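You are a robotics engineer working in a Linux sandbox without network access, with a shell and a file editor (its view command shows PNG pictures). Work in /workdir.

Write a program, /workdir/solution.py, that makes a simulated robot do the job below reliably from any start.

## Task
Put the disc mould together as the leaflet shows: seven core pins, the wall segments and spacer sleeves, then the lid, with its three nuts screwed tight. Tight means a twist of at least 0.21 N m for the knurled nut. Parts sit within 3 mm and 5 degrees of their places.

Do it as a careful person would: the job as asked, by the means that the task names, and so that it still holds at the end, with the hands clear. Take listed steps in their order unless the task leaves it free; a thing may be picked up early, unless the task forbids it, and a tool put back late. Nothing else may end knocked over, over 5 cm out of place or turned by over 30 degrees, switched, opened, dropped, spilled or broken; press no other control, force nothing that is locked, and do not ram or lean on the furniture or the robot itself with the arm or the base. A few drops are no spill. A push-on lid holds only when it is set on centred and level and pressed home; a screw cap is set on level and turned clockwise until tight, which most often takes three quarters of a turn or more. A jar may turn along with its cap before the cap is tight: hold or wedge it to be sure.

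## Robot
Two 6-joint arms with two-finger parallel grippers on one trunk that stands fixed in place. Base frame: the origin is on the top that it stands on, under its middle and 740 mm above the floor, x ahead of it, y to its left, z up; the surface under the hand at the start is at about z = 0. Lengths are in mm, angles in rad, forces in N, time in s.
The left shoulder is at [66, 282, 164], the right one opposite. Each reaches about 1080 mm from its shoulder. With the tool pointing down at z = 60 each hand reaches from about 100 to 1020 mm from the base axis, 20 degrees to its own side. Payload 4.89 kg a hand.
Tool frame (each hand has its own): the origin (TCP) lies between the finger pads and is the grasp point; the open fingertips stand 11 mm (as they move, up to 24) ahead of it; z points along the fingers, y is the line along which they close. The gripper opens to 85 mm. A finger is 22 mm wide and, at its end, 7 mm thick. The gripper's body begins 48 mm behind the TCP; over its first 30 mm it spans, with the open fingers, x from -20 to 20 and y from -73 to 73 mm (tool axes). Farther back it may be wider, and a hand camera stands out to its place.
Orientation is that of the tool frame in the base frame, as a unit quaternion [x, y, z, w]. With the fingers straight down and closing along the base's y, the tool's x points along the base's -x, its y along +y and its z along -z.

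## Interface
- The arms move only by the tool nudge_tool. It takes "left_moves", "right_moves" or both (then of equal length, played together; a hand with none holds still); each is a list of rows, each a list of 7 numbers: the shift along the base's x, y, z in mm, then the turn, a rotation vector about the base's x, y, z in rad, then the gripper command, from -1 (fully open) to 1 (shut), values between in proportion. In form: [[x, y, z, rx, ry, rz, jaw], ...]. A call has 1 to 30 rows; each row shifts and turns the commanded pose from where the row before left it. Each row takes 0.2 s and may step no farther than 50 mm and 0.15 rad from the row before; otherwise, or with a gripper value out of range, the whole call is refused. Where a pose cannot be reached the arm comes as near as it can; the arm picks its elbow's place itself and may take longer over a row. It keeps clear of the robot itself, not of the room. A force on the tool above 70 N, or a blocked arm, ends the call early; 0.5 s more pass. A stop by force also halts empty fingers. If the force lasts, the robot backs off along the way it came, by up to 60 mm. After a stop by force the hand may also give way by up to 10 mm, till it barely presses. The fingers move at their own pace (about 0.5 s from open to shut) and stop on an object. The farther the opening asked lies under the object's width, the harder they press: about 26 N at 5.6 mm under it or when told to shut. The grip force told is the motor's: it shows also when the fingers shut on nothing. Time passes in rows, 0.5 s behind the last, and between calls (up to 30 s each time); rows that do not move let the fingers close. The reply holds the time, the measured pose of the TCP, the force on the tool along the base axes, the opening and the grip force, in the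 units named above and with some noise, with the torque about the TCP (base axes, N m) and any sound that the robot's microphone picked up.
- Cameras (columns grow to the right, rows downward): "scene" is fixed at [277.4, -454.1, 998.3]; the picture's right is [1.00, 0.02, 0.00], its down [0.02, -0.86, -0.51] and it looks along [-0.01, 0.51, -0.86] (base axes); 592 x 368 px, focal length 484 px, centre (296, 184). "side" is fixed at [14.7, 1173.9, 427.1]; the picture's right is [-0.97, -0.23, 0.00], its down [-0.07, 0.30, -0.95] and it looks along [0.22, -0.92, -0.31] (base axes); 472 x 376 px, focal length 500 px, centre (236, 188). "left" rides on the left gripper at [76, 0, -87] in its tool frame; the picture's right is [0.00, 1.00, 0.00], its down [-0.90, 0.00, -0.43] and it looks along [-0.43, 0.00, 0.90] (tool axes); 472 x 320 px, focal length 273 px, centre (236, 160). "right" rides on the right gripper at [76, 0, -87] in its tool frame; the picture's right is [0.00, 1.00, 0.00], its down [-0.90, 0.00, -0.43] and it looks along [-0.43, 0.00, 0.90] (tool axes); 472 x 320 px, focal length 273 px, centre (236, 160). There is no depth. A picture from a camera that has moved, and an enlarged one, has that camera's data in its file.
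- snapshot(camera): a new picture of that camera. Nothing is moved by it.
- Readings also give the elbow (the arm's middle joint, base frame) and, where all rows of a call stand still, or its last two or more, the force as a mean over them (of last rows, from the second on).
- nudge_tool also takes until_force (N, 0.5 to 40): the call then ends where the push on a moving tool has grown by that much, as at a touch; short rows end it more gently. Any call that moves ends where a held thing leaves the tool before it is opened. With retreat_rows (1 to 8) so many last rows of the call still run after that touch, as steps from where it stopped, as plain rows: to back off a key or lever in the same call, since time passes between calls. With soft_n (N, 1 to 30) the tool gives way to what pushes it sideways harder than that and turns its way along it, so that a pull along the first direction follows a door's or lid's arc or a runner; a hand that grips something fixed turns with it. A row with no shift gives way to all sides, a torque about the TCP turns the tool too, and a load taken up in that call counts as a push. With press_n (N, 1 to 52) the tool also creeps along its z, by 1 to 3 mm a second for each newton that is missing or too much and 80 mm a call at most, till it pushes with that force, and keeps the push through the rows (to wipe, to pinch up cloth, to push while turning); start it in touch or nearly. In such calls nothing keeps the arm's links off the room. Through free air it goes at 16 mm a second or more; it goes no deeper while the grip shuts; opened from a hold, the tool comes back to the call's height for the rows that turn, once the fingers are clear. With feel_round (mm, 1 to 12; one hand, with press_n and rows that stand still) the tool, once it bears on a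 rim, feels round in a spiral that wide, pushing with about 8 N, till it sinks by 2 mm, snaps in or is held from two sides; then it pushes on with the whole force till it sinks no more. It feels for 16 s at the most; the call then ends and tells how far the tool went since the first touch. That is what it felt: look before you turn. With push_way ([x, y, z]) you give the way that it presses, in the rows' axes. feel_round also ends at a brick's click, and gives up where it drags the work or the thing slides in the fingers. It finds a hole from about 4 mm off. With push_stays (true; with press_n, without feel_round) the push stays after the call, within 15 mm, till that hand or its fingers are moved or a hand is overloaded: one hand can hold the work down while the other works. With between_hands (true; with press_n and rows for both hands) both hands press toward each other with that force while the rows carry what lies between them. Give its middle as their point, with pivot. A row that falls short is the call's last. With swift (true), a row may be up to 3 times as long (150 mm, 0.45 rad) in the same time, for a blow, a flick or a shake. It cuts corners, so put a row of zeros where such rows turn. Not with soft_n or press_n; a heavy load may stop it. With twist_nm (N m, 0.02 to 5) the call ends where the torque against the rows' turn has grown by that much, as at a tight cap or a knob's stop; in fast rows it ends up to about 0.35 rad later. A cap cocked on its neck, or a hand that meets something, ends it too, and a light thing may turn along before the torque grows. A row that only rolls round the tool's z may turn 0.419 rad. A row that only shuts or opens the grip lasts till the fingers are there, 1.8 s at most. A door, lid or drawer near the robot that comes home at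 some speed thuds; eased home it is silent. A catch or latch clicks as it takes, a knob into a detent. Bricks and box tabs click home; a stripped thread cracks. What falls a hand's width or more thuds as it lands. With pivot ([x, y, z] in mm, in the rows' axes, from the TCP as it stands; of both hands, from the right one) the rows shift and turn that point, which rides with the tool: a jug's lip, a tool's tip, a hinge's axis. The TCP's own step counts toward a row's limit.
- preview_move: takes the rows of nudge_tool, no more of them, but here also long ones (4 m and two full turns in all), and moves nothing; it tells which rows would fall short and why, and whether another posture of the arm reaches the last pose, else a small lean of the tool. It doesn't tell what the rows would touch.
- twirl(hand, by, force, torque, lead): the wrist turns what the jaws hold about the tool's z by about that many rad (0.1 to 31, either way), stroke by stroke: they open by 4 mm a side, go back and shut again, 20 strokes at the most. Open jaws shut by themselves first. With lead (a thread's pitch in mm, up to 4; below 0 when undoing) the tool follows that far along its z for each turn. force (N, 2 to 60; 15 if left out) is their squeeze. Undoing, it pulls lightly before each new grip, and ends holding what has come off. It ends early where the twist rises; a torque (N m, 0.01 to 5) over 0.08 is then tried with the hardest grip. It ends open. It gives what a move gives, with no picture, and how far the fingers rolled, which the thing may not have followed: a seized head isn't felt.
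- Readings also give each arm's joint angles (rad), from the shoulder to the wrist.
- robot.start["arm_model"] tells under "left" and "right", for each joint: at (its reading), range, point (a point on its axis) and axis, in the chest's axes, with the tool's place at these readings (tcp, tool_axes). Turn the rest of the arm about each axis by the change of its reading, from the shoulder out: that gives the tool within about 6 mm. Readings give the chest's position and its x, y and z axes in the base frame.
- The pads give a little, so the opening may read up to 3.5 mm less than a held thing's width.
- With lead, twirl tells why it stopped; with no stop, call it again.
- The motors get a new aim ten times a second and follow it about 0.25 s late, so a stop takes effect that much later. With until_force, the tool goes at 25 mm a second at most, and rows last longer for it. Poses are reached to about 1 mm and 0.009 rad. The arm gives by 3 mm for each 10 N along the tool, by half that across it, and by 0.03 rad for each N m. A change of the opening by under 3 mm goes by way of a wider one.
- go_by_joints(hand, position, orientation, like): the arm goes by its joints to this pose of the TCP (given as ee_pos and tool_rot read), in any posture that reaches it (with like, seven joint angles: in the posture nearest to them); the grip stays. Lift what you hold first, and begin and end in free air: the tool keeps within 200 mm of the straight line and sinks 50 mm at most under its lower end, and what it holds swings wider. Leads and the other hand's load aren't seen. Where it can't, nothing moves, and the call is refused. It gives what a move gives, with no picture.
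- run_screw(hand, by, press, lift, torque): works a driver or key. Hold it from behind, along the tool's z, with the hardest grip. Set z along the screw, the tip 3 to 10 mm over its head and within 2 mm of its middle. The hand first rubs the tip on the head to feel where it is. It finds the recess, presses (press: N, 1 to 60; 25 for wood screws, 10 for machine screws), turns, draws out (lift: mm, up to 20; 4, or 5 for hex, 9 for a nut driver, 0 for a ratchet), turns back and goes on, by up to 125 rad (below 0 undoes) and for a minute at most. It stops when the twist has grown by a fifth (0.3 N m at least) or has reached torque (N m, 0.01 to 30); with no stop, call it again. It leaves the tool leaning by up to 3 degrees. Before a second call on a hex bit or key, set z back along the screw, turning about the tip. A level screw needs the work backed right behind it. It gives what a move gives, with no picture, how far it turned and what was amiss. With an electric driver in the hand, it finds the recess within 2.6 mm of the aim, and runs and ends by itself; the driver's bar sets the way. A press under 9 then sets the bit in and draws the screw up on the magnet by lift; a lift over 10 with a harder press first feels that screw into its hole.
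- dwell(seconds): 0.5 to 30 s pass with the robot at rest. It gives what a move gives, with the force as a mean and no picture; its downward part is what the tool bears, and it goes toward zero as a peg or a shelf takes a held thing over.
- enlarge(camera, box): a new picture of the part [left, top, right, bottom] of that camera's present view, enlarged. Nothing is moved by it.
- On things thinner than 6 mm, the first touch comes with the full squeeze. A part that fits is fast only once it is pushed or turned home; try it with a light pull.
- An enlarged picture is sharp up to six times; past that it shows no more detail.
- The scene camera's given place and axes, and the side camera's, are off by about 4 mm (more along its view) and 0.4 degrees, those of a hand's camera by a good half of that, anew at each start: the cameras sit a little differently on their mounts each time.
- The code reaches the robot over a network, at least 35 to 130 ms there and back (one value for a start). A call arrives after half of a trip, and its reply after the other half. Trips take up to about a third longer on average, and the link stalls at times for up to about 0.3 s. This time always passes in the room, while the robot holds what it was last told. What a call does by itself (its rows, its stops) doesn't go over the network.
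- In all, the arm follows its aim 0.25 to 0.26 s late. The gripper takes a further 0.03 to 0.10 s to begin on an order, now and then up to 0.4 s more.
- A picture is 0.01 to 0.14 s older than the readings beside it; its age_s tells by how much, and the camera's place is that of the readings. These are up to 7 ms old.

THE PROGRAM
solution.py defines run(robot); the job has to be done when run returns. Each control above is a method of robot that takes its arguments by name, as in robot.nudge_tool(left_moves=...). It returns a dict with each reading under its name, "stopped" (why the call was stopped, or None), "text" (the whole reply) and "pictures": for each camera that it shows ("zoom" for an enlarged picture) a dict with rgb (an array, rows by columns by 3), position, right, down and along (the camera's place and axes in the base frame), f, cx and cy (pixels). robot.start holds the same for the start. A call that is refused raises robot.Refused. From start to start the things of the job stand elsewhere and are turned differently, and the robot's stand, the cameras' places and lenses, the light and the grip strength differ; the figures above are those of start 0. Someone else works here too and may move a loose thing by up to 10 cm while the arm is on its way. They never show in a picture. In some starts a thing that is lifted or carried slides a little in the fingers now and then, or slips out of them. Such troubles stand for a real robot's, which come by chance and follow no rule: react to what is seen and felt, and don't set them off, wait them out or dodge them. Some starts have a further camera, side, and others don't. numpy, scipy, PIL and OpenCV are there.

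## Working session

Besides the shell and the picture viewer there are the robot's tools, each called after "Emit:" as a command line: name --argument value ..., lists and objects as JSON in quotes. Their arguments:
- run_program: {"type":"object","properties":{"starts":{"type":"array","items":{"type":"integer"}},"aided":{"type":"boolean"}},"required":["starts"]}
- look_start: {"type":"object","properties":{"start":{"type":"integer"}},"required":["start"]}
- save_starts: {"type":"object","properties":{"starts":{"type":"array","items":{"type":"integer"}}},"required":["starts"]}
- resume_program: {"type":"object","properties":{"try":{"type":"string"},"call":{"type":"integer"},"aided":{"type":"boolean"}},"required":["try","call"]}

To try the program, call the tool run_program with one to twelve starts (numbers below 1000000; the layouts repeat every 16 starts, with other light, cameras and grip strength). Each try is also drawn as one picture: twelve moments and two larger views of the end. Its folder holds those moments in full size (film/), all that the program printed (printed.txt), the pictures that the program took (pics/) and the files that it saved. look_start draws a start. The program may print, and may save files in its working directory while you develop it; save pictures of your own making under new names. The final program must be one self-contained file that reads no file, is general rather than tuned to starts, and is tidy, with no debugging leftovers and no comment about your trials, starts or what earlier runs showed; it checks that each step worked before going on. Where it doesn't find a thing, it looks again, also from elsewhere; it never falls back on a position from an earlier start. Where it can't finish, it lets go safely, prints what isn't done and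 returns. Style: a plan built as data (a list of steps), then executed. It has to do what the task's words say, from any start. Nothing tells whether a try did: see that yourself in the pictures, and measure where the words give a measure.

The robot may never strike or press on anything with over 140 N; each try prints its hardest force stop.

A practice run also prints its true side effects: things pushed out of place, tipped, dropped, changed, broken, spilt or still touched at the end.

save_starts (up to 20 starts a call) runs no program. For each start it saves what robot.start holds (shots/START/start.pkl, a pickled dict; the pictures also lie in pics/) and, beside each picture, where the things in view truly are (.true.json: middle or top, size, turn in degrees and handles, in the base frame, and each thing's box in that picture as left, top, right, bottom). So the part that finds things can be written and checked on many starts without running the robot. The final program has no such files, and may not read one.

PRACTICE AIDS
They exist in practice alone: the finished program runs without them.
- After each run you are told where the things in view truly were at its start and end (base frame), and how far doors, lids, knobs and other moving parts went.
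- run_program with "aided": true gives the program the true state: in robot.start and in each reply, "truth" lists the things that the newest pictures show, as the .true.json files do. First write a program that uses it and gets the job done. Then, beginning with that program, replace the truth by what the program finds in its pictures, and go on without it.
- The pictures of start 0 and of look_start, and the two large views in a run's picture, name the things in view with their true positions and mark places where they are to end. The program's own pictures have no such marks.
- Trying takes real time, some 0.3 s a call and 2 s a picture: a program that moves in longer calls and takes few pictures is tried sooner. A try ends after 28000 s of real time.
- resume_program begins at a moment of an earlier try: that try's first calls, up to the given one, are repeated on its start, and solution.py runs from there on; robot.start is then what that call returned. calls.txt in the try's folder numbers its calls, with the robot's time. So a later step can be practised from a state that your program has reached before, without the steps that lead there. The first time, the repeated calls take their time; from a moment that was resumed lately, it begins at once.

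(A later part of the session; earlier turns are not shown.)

View /workdir/dev/sc0.png

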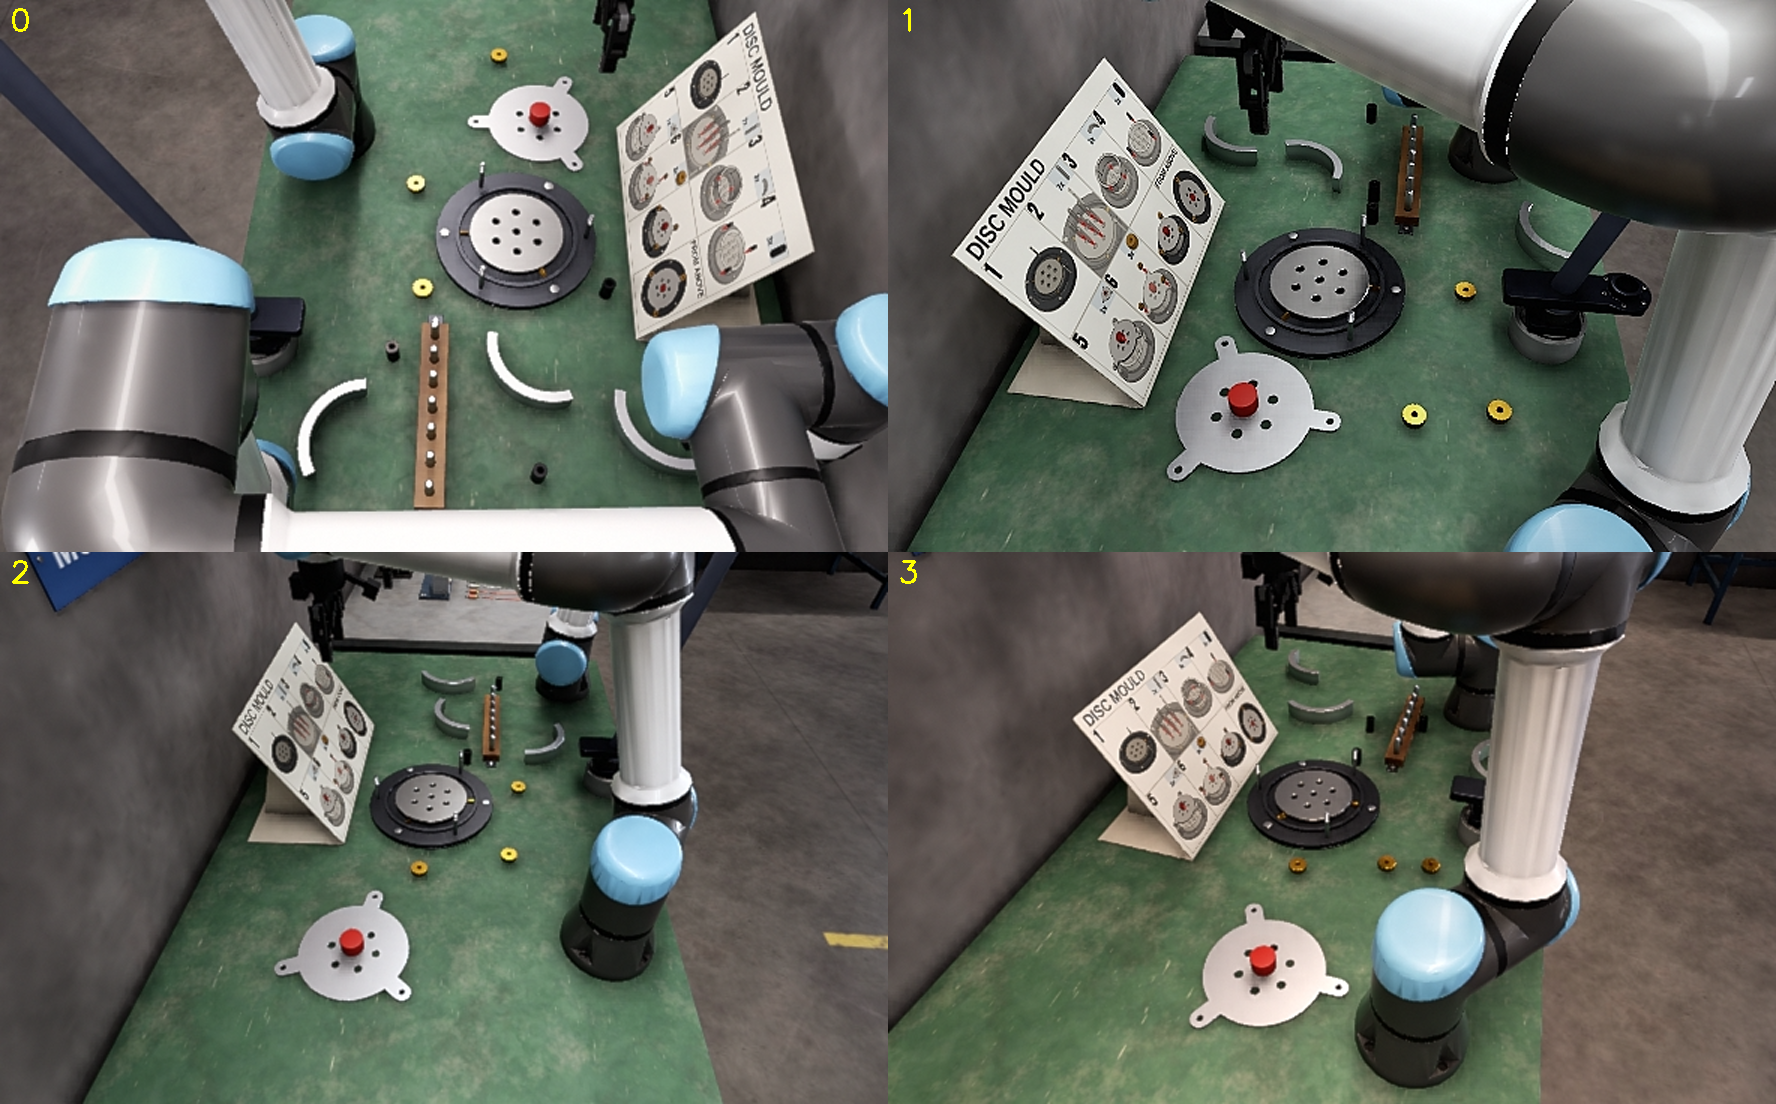

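View /workdir/dev/sc1.png

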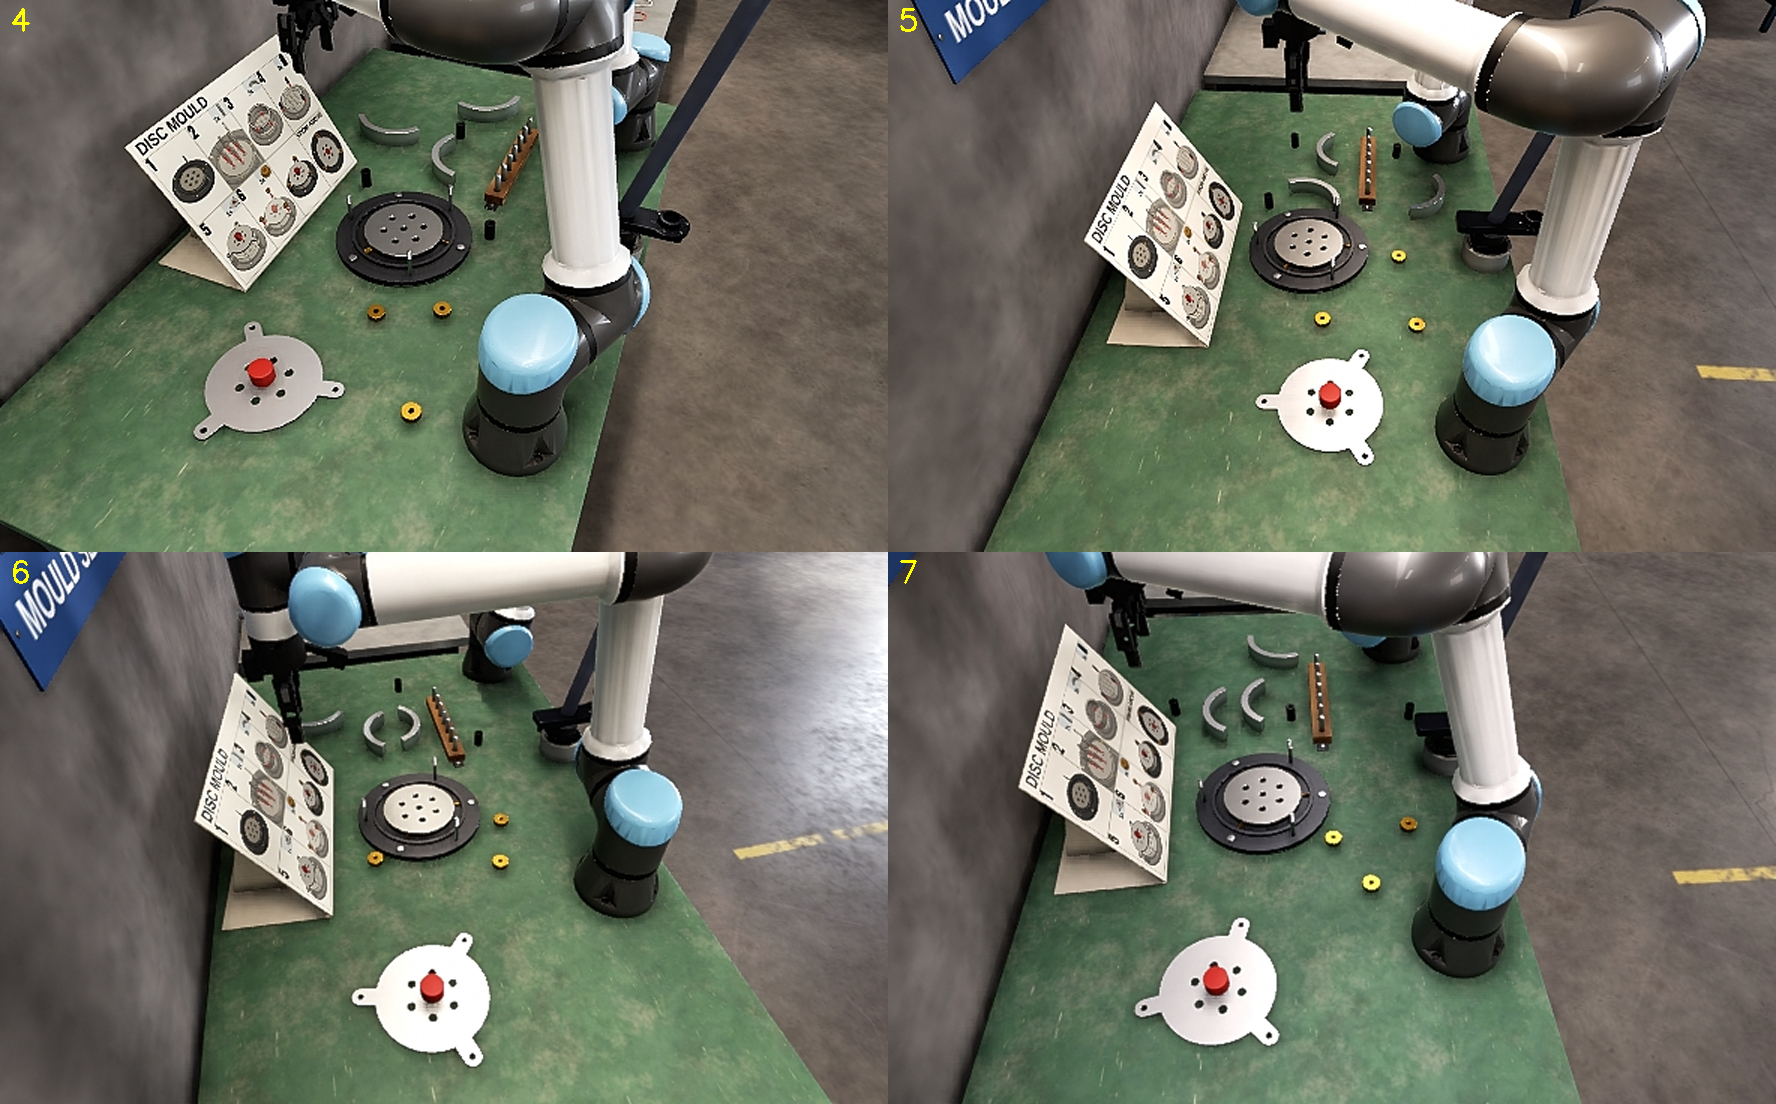

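View /workdir/dev/sc2.png

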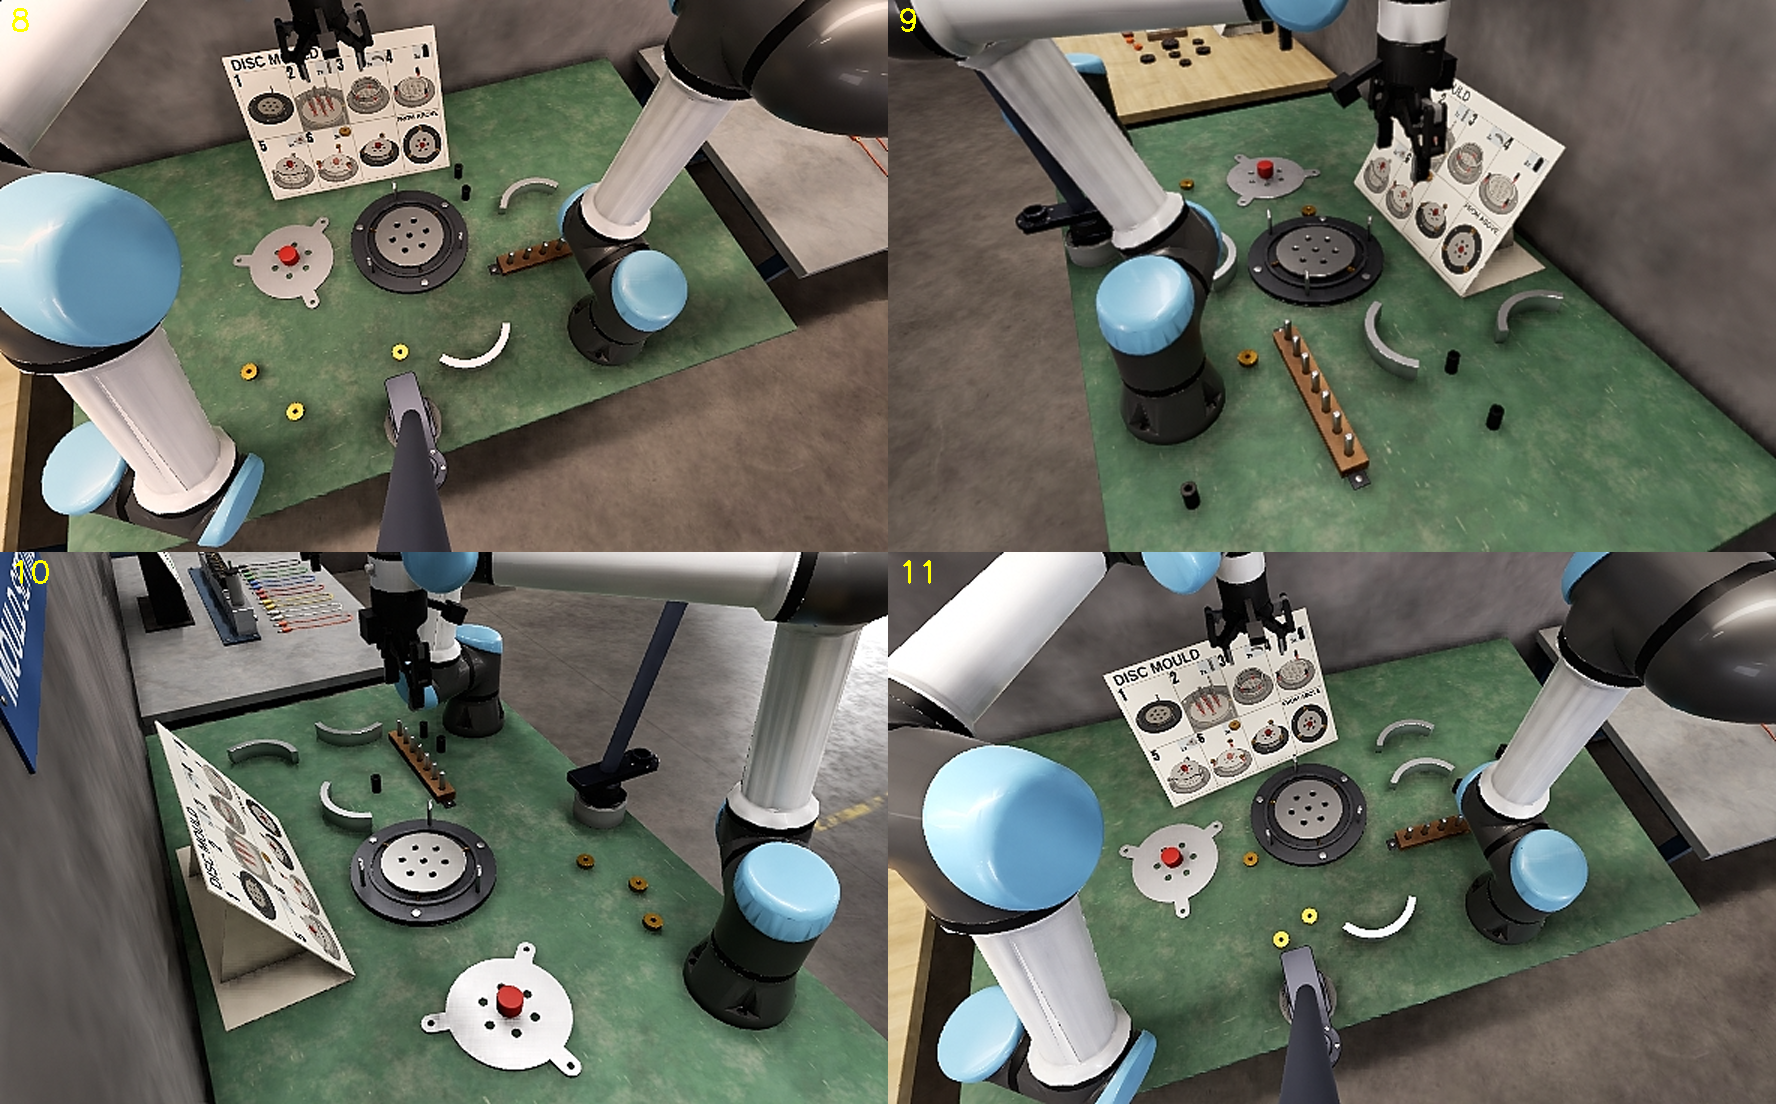

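View /workdir/dev/sc3.png

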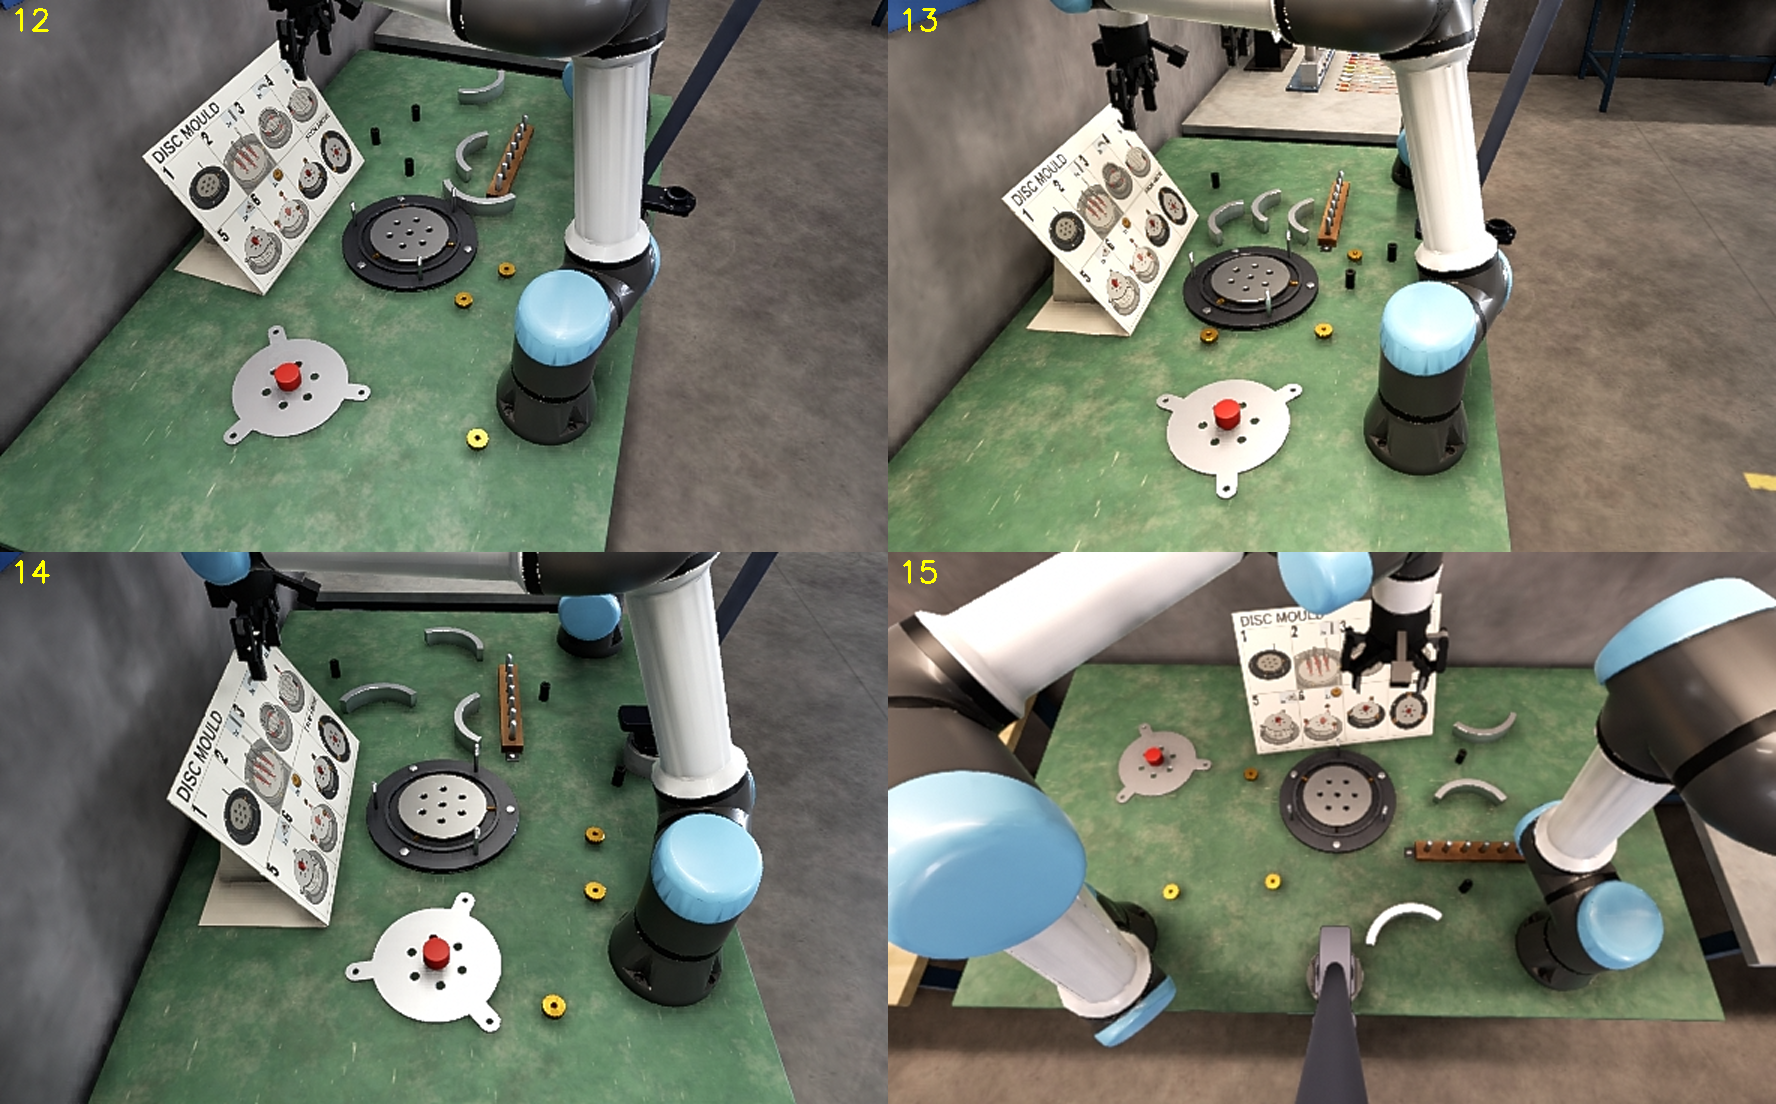

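```bash
cd /workdir; python3 -c "
import json,glob
for s in range(16):
    t=json.load(open(f'shots/{s}/pics/000_scene.true.json'))['things']
    d={}
    for x in t: d.setdefault(x['name'],[]).append(x)
    print('start',s)
    for k,v in d.items():
        if k=='core pin': print('  ',k,len(v),v[0]['centre'][:2],v[-1]['centre'][:2],v[0]['yaw'])
        else: print('  ',k,[(int(x['centre'][0]),int(x['centre'][1]))+((int(x['yaw']),) if k[0] in 'wm' else ()) for x in v])
"; cat shots/1/pics/000_scene.json; for s in 0 1 2 3 4 5 6 7 8; do cat shots/$s/pics/000_side.json; echo; done
```

```text
start 0
   core pin 7 [255.0, 14.0] [255.0, -214.0] 90.0
   wall segment [(380, -49, 139), (108, -125, 63), (555, -137, 136)]
   spacer sleeve [(193, -12), (401, -186), (519, 103)]
   mould lid [(409, 453, 92)]
   knurled nut [(233, 99), (214, 301)]
start 1
   core pin 7 [205.0, -236.0] [205.0, -464.0] 90.0
   wall segment [(-10, -184, -60), (371, -349, 138), (557, -386, -42)]
   spacer sleeve [(263, -220), (289, -523), (265, -277)]
   mould lid [(380, 172, 87)]
   knurled nut [(111, -65), (72, 141)]
start 2
   core pin 7 [255.0, -86.0] [255.0, -314.0] 90.0
   wall segment [(121, -109, 56), (382, -390, -11), (366, -205, -60)]
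   spacer sleeve [(237, -403), (644, -287), (310, -55)]
   mould lid [(460, 481, 51)]
   knurled nut [(195, 39), (385, 291)]
start 3
   core pin 3 [205.0, -186.0] [205.0, -262.0] 90.0
   wall segment [(24, -205, -92), (526, -498, -48), (410, -304, 17)]
   spacer sleeve [(283, -152), (285, -283), (169, -318)]
   mould lid [(265, 384, 90)]
   knurled nut [(156, 131), (302, 178), (83, 115)]
   leaflet [(581, -1)]
start 4
   core pin 7 [255.0, -86.0] [255.0, -314.0] 90.0
   wall segment [(396, -143, -68), (367, -376, 34), (560, -196, -2)]
   spacer sleeve [(403, -268), (229, 35), (523, -25)]
   mould lid [(449, 503, -17)]
   knurled nut [(240, 252), (342, 300)]
start 5
   core pin 7 [255.0, -186.0] [255.0, -414.0] 90.0
   wall segment [(363, -346, -83), (105, -175, 63), (373, -181, 147)]
   spacer sleeve [(181, -374), (452, -407), (487, -145)]
   mould lid [(301, 398, 33)]
   knurled nut [(156, 208), (336, 205)]
start 6
   core pin 7 [255.0, -36.0] [255.0, -264.0] 90.0
   wall segment [(344, -155, 84), (433, -147, -97), (579, -222, 0)]
   spacer sleeve [(337, -367), (187, -71)]
   mould lid [(458, 556, -101)]
   knurled nut [(255, 324), (488, 260), (218, 212)]
start 7
   core pin 7 [255.0, -86.0] [255.0, -314.0] 90.0
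   wall segment [(371, -377, -37), (403, -182, -90), (486, -155, -87)]
   spacer sleeve [(320, -152), (579, -188), (57, -140)]
   mould lid [(441, 469, 164)]
   knurled nut [(107, 183), (250, 208)]
start 8
   core pin 4 [255.0, -286.0] [255.0, -400.0] 90.0
   wall segment [(411, -385, -82), (89, -158, 100), (383, -644, -43)]
   spacer sleeve [(519, -260), (311, -502), (454, -256)]
   mould lid [(390, 154, 103)]
   knurled nut [(138, -12), (89, 201), (189, 273)]
   leaflet [(660, -45)]
start 9
   core pin 7 [255.0, -386.0] [255.0, -614.0] 90.0
   wall segment [(214, -147, -105), (392, -456, 87), (637, -490, 11)]
   spacer sleeve [(47, -587), (468, -646), (469, -536)]
   mould lid [(409, 118, -105)]
   knurled nut [(184, -393), (214, 154)]
start 10
   core pin 7 [255.0, -186.0] [255.0, -414.0] 90.0
   wall segment [(361, -470, -26), (464, -211, -72), (550, -478, 153)]
   spacer sleeve [(185, -339), (195, -413), (371, -261)]
   mould lid [(382, 332, 16)]
   knurled nut [(113, 113), (65, 200)]
start 11
   core pin 4 [255.0, -286.0] [255.0, -400.0] 90.0
   wall segment [(92, -175, 97), (406, -371, -91), (524, -372, -83)]
   spacer sleeve [(407, -584), (344, -443), (349, -558)]
   mould lid [(325, 202, 91)]
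   knurled nut [(301, 47), (119, 23), (148, -41)]
   leaflet [(614, 3)]
start 12
   core pin 7 [255.0, -36.0] [255.0, -264.0] 90.0
   wall segment [(290, 11, -2), (347, -131, -90), (385, -411, 60)]
   spacer sleeve [(570, -138), (456, -53), (516, -258)]
   mould lid [(450, 533, -20)]
   knurled nut [(236, 270), (183, 176)]
start 13
   core pin 7 [255.0, -86.0] [255.0, -314.0] 90.0
   wall segment [(324, -134, -87), (414, -171, -90), (493, -110, -96)]
   spacer sleeve [(192, 72), (567, -307), (116, -32)]
   mould lid [(351, 435, -106)]
   knurled nut [(191, -23), (416, 260)]
start 14
   core pin 7 [255.0, -36.0] [255.0, -264.0] 90.0
   wall segment [(340, -82, -89), (523, -161, -169), (365, -377, 150)]
   spacer sleeve [(69, 61), (183, -191), (627, -264)]
   mould lid [(396, 442, -80)]
   knurled nut [(221, 505), (129, 200)]
start 15
   core pin 7 [255.0, -186.0] [255.0, -414.0] 90.0
   wall segment [(392, -288, -92), (105, -123, -69), (568, -352, 103)]
   spacer sleeve [(490, -283), (177, -258), (347, -437)]
   mould lid [(472, 403, 177)]
   knurled nut [(439, 198), (183, 128)]
{"position": [226.9, 613.8, 737.9], "right": [-0.9926, -0.1214, 0.0], "down": [-0.0878, 0.7178, -0.6907], "along": [0.0838, -0.6856, -0.7232], "f": 435.1, "cx": 296.0, "cy": 184.0, "age_s": 0.028}{"position": [14.7, 1173.9, 427.1], "right": [-0.9722, -0.234, 0.0], "down": [-0.0734, 0.3048, -0.9496], "along": [0.2223, -0.9232, -0.3135], "f": 499.7, "cx": 236.0, "cy": 188.0, "age_s": 0.107}
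{"position": [-905.9, 908.0, 830.3], "right": [-0.6912, -0.7226, 0.0], "down": [-0.2925, 0.2798, -0.9144], "along": [0.6608, -0.6321, -0.4048], "f": 516.5, "cx": 236.0, "cy": 188.0, "age_s": 0.036}
{"position": [-49.5, -775.6, 551.7], "right": [0.8619, -0.5071, 0.0], "down": [-0.2502, -0.4253, -0.8698], "along": [0.441, 0.7496, -0.4935], "f": 414.7, "cx": 236.0, "cy": 188.0, "age_s": 0.116}
{"position": [163.3, 1613.8, 815.6], "right": [-0.9976, -0.0696, 0.0], "down": [-0.0286, 0.4094, -0.9119], "along": [0.0635, -0.9097, -0.4104], "f": 516.5, "cx": 236.0, "cy": 188.0, "age_s": 0.08}
{"position": [-203.0, 1725.8, 854.1], "right": [-0.9529, -0.3032, 0.0], "down": [-0.1225, 0.385, -0.9147], "along": [0.2774, -0.8717, -0.404], "f": 516.5, "cx": 236.0, "cy": 188.0, "age_s": 0.04}
{"position": [-12.1, -1003.5, 562.4], "right": [0.9388, -0.3443, 0.0], "down": [-0.1424, -0.3883, -0.9105], "along": [0.3135, 0.8548, -0.4135], "f": 362.2, "cx": 236.0, "cy": 188.0, "age_s": 0.094}
{"position": [16.3, -772.3, 494.8], "right": [0.9324, -0.3615, 0.0], "down": [-0.1547, -0.399, -0.9038], "along": [0.3267, 0.8427, -0.428], "f": 389.1, "cx": 236.0, "cy": 188.0, "age_s": 0.028}
{"position": [-38.6, 46.2, 1297.7], "right": [-0.3522, -0.9359, 0.0], "down": [-0.882, 0.3319, -0.3345], "along": [0.313, -0.1178, -0.9424], "f": 470.8, "cx": 236.0, "cy": 188.0, "age_s": 0.064}
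{"position": [479.9, 1432.9, 673.1], "right": [-0.9866, 0.1632, 0.0], "down": [0.0545, 0.3293, -0.9427], "along": [-0.1539, -0.93, -0.3337], "f": 516.5, "cx": 236.0, "cy": 188.0, "age_s": 0.104}
```

View /workdir/runs/002_start1/pics/000_left.png

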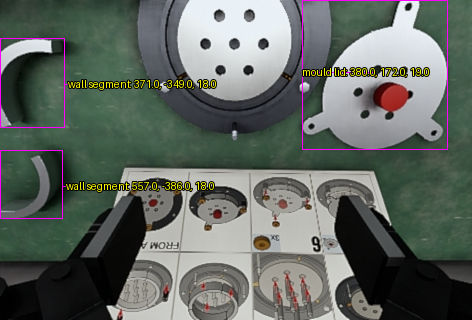

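```bash
cd /workdir; cat > solution.py <<'EOF'
import numpy as np, time
from scipy.spatial.transform import Rotation as Rot

def run(robot):
    r = robot.start
    print(r.get('truth'))
    def go(r, hand, pos, R=None, jaw=-1):
        p0 = np.array(r[hand+'_ee_pos']); R0 = Rot.from_quat(r[hand+'_tool_rot'])
        d = np.array(pos)-p0
        rv = (R*R0.inv()).as_rotvec() if R is not None else np.zeros(3)
        n = int(max(np.linalg.norm(d)/45, np.linalg.norm(rv)/0.14))+1
        t=time.time()
        r = robot.nudge_tool(**{hand+'_moves': [list(map(float,list(d/n)+list(rv/n)+[jaw]))]*n})
        print('move', n, time.time()-t, list(r['pictures']), r['text'])
        return r
    D = Rot.from_quat([0,1,0,0])
    # leaflet
    r = go(r,'left',[480,230,230], Rot.from_rotvec([0,-0.25,0])*D)
    for box in ([0,0,472,320],[60,40,260,176],[210,40,410,176],[60,140,260,276],[210,140,410,276]):
        t=time.time(); z = robot.enlarge(camera='left', box=box); 
        print(time.time()-t, {k:(v.shape if k=='rgb' else v) for k,v in z['pictures']['zoom'].items()}, z['text'])
    r = go(r,'left',[470,205,150], D)
    robot.snapshot(camera='left')
    r = go(r,'left',[380,205,150], D)
    robot.snapshot(camera='left')
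    robot.enlarge(camera='left', box=[100,40,372,240])
    robot.enlarge(camera='scene', box=[280,100,410,215])
    robot.enlarge(camera='scene', box=[410,40,540,130])
    robot.enlarge(camera='scene', box=[410,120,540,220])
    robot.enlarge(camera='side', box=[110,180,250,270])
    robot.enlarge(camera='side', box=[20,230,190,345])
    robot.enlarge(camera='side', box=[200,150,290,260])
EOF
```

```text
(no output)
```

Emit:
run_program --starts '[0]' --aided true

```text
start 0: the program ran to its end; ended at 5 s after 17 calls; force stops 0; side effects: none; picture: runs/003_start0/film.png
truly, at the start (base frame, mm): core pin middle [255.0, 14.0, 32.0], turned 90.0 degrees; core pin middle [255.0, -24.0, 32.0], turned 90.0 degrees; core pin middle [255.0, -62.0, 32.0], turned 90.0 degrees; core pin middle [255.0, -100.0, 32.0], turned 90.0 degrees; core pin middle [255.0, -138.0, 32.0], turned 90.0 degrees; core pin middle [255.0, -176.0, 32.0], turned 90.0 degrees; core pin middle [255.0, -214.0, 32.0], turned 90.0 degrees; wall segment middle [380.0, -49.0, 18.0], turned 139.0 degrees; spacer sleeve middle [193.0, -12.0, 18.0], turned 31.0 degrees; wall segment middle [108.0, -125.0, 18.0], turned 63.0 degrees; spacer sleeve middle [401.0, -186.0, 18.0], turned -110.0 degrees; wall segment middle [555.0, -137.0, 18.0], turned 136.0 degrees; spacer sleeve middle [519.0, 103.0, 18.0], turned -46.0 degrees; mould lid middle [409.0, 453.0, 19.0], turned 92.0 degrees; knurled nut middle [233.0, 99.0, 8.0], turned 102.0 degrees; knurled nut middle [214.0, 301.0, 8.0], turned -180.0 degrees
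truly, at the end (base frame, mm): core pin middle [255.0, 14.0, 32.0], turned 90.0 degrees; core pin middle [255.0, -24.0, 32.0], turned 90.0 degrees; core pin middle [255.0, -62.0, 32.0], turned 90.0 degrees; core pin middle [255.0, -100.0, 32.0], turned 90.0 degrees; core pin middle [255.0, -138.0, 32.0], turned 90.0 degrees; core pin middle [255.0, -176.0, 32.0], turned 90.0 degrees; core pin middle [255.0, -214.0, 32.0], turned 90.0 degrees; wall segment middle [380.0, -49.0, 18.0], turned 139.0 degrees; spacer sleeve middle [193.0, -12.0, 18.0], turned 31.0 degrees; wall segment middle [108.0, -125.0, 18.0], turned 63.0 degrees; spacer sleeve middle [401.0, -186.0, 18.0], turned -110.0 degrees; wall segment middle [555.0, -137.0, 18.0], turned 136.0 degrees; spacer sleeve middle [519.0, 103.0, 18.0], turned -46.0 degrees; mould lid middle [409.0, 453.0, 19.0], turned 92.0 degrees; knurled nut middle [233.0, 99.0, 8.0], turned 102.0 degrees; knurled nut middle [214.0, 301.0, 8.0], turned -180.0 degrees
ht': array([-0.0023,  1.    , -0.0014]), 'down': array([0.7681, 0.0027, 0.6403]), 'along': array([ 6.403e-01,  4.000e-04, -7.681e-01]), 'f': 642.6, 'cx': 61.9, 'cy': 282.4, 'age_s': 0.089, 'rgb': (320, 472, 3)} 2.35 times; it has an f, cx and cy of its own
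0.37450408935546875 {'position': array([386.2, 227.9, 297.4]), 'right': array([-0.0023,  1.    , -0.0016]), 'down': array([0.7681, 0.0028, 0.6404]), 'along': array([ 6.404e-01,  3.000e-04, -7.681e-01]), 'f': 642.6, 'cx': 414.8, 'cy': 47.1, 'age_s': 0.103, 'rgb': (320, 472, 3)} 2.35 times; it has an f, cx and cy of its own
0.4136843681335449 {'position': array([386.2, 227.9, 297.4]), 'right': array([-0.0023,  1.    , -0.0018]), 'down': array([0.768 , 0.0029, 0.6404]), 'along': array([ 6.404e-01,  1.000e-04, -7.680e-01]), 'f': 642.6, 'cx': 61.9, 'cy': 47.1, 'age_s': 0.116, 'rgb': (320, 472, 3)} 2.35 times; it has an f, cx and cy of its own
move 2 0.6586883068084717 [] time: 2.6
left_ee_pos: [470.5, 204.2, 149.1]
left_tool_rot: [0.003, 1.0, 0.002, 0.003]
left_contact_force: [0.8, 0.9, 1.2]
left_wrist_torque: [0.0, 0.0, -0.02]
left_width: 85.0
left_finger_force: 0.0
left_joint angles: [0.194, 0.012, 0.0, 2.089, 2.105, 1.576, 0.187]
left_elbow: [63.6, 412.1, 589.6]
right_ee_pos: [577.0, -243.3, 271.7]
right_tool_rot: [0.0, 1.0, 0.0, 0.0]
right_contact_force: [-0.3, -0.4, 0.7]
right_wrist_torque: [0.01, 0.01, -0.01]
right_width: 85.2
right_finger_force: 0.0
right_joint angles: [0.082, 0.105, 0.0, 1.653, 1.758, 1.571, 0.082]
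right_elbow: [104.1, -411.6, 588.2]
left joints allow a turn about the tool's z of: [3.142, -2.793]
chest position: [-0.1, -0.0, 164.1]
chest axes: [[1.0, 0.0, 0.0], [0.0, 1.0, 0.0], [0.0, 0.0, 1.0]]
move 3 0.7656078338623047 [] time: 3.9
left_ee_pos: [380.0, 207.2, 150.7]
left_tool_rot: [-0.001, 1.0, -0.004, -0.001]
left_contact_force: [1.0, 0.5, -0.5]
left_wrist_torque: [0.02, 0.0, 0.0]
left_width: 85.0
left_finger_force: 0.0
left_joint angles: [0.227, -0.201, 0.0, 2.271, 2.072, 1.564, 0.227]
left_elbow: [-23.7, 432.6, 581.1]
right_ee_pos: [576.9, -243.0, 271.6]
right_tool_rot: [0.0, 1.0, 0.0, 0.0]
right_contact_force: [0.1, -0.1, 0.3]
right_wrist_torque: [-0.01, -0.02, -0.01]
right_width: 85.2
right_finger_force: 0.1
right_joint angles: [0.082, 0.105, 0.0, 1.653, 1.758, 1.571, 0.082]
right_elbow: [104.1, -411.6, 588.2]
left joints allow a turn about the tool's z of: [3.142, -2.793]
chest position: [-0.1, -0.0, 164.1]
chest axes: [[1.0, 0.0001, 0.0], [-0.0001, 1.0, 0.0], [0.0, 0.0, 1.0]]
```

```bash
cd /workdir; ls -R runs/003_start0; cat runs/003_start0/calls.txt | cut -c1-200; head -c 1500 runs/003_start0/printed.txt; cd runs/003_start0/pics; python3 -c "
import cv2,glob,numpy as np
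f=sorted(glob.glob('*.png'));print(f)
z=[x for x in f if 'zoom' in x]
ims=[cv2.resize(cv2.imread(x),(944,640),interpolation=cv2.INTER_CUBIC) for x in z]
cv2.imwrite('/workdir/dev/a.png',np.vstack([np.hstack(ims[1:3]),np.hstack(ims[3:5])]))
cv2.imwrite('/workdir/dev/b.png',np.vstack([np.hstack(ims[5:7]),np.hstack(ims[7:9])]))
cv2.imwrite('/workdir/dev/c.png',np.vstack([np.hstack(ims[9:11]),np.hstack([ims[11],ims[0]])]))
"
```

```text
runs/003_start0:
calls.txt
film
film.png
pics
printed.txt
solution.py

runs/003_start0/film:
00_0s.png
01_0s.png
02_0s.png
03_0s.png
04_0s.png
05_0s.png
06_5s.png
07_5s.png
08_5s.png
09_5s.png
10_5s.png
11_5s.png

runs/003_start0/pics:
000_left.json
000_left.png
000_right.json
000_right.png
000_scene.json
000_scene.png
000_side.json
000_side.png
002_zoom.json
002_zoom.png
003_zoom.json
003_zoom.png
004_zoom.json
004_zoom.png
005_zoom.json
005_zoom.png
006_zoom.json
006_zoom.png
008_left.json
008_left.png
010_left.json
010_left.png
011_zoom.json
011_zoom.png
012_zoom.json
012_zoom.png
013_zoom.json
013_zoom.png
014_zoom.json
014_zoom.png
015_zoom.json
015_zoom.png
016_zoom.json
016_zoom.png
017_zoom.json
017_zoom.png
1 1.2 s nudge_tool
2 1.3 s enlarge
3 1.4 s enlarge
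4 1.4 s enlarge
5 1.5 s enlarge
6 1.6 s enlarge
7 2.6 s nudge_tool
8 2.7 s snapshot
9 3.9 s nudge_tool
10 3.9 s snapshot
11 4.0 s enlarge
12 4.1 s enlarge
13 4.2 s enlarge
14 4.3 s enlarge
15 4.4 s enlarge
16 4.5 s enlarge
17 4.6 s enlarge
[{'name': 'core pin', 'centre': [255.0, 14.0, 32.0], 'size': [12.0, 12.0, 54.0], 'yaw': 90.0, 'tilt': 0, 'foot_top_z': [5.0, 59.0]}, {'name': 'core pin', 'centre': [255.0, -24.0, 32.0], 'size': [12.0, 12.0, 54.0], 'yaw': 90.0, 'tilt': 0, 'foot_top_z': [5.0, 59.0]}, {'name': 'core pin', 'centre': [255.0, -62.0, 32.0], 'size': [12.0, 12.0, 54.0], 'yaw': 90.0, 'tilt': 0, 'foot_top_z': [5.0, 59.0]}, {'name': 'core pin', 'centre': [255.0, -100.0, 32.0], 'size': [12.0, 12.0, 54.0], 'yaw': 90.0, 'tilt': 0, 'foot_top_z': [5.0, 59.0]}, {'name': 'core pin', 'centre': [255.0, -138.0, 32.0], 'size': [12.0, 12.0, 54.0], 'yaw': 90.0, 'tilt': 0, 'foot_top_z': [5.0, 59.0]}, {'name': 'core pin', 'centre': [255.0, -176.0, 32.0], 'size': [12.0, 12.0, 54.0], 'yaw': 90.0, 'tilt': 0, 'foot_top_z': [5.0, 59.0]}, {'name': 'core pin', 'centre': [255.0, -214.0, 32.0], 'size': [12.0, 12.0, 54.0], 'yaw': 90.0, 'tilt': 0, 'foot_top_z': [5.0, 59.0]}, {'name': 'wall segment', 'centre': [380.0, -49.0, 18.0], 'size': [156.0, 52.0, 36.0], 'yaw': 139.0, 'tilt': 0, 'foot_top_z': [0.0, 36.0]}, {'name': 'spacer sleeve', 'centre': [193.0, -12.0, 18.0], 'size': [20.0, 20.0, 36.0], 'yaw': 31.0, 'tilt': 0, 'foot_top_z': [0.0, 36.0]}, {'name': 'wall segment', 'centre': [108.0, -125.0, 18.0], 'size': [156.0, 52.0, 36.0], 'yaw': 63.0, 'tilt': 0, 'foot_top_z': [0.0, 36.0]}, {'name': 'spacer sleeve', 'centre': [401.0, -186.0, 18.0], 'size': [20.0, 20.0, 36.0], 'yaw': -110.0, 'tilt': 0, 'foot_top_z': [0.0, 36.0]}, {'name':['000_left.png', '000_right.png', '000_scene.png', '000_side.png',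 '002_zoom.png', '003_zoom.png', '004_zoom.png', '005_zoom.png', '006_zoom.png', '008_left.png', '010_left.png', '011_zoom.png', '012_zoom.png', '013_zoom.png', '014_zoom.png', '015_zoom.png', '016_zoom.png', '017_zoom.png']
```

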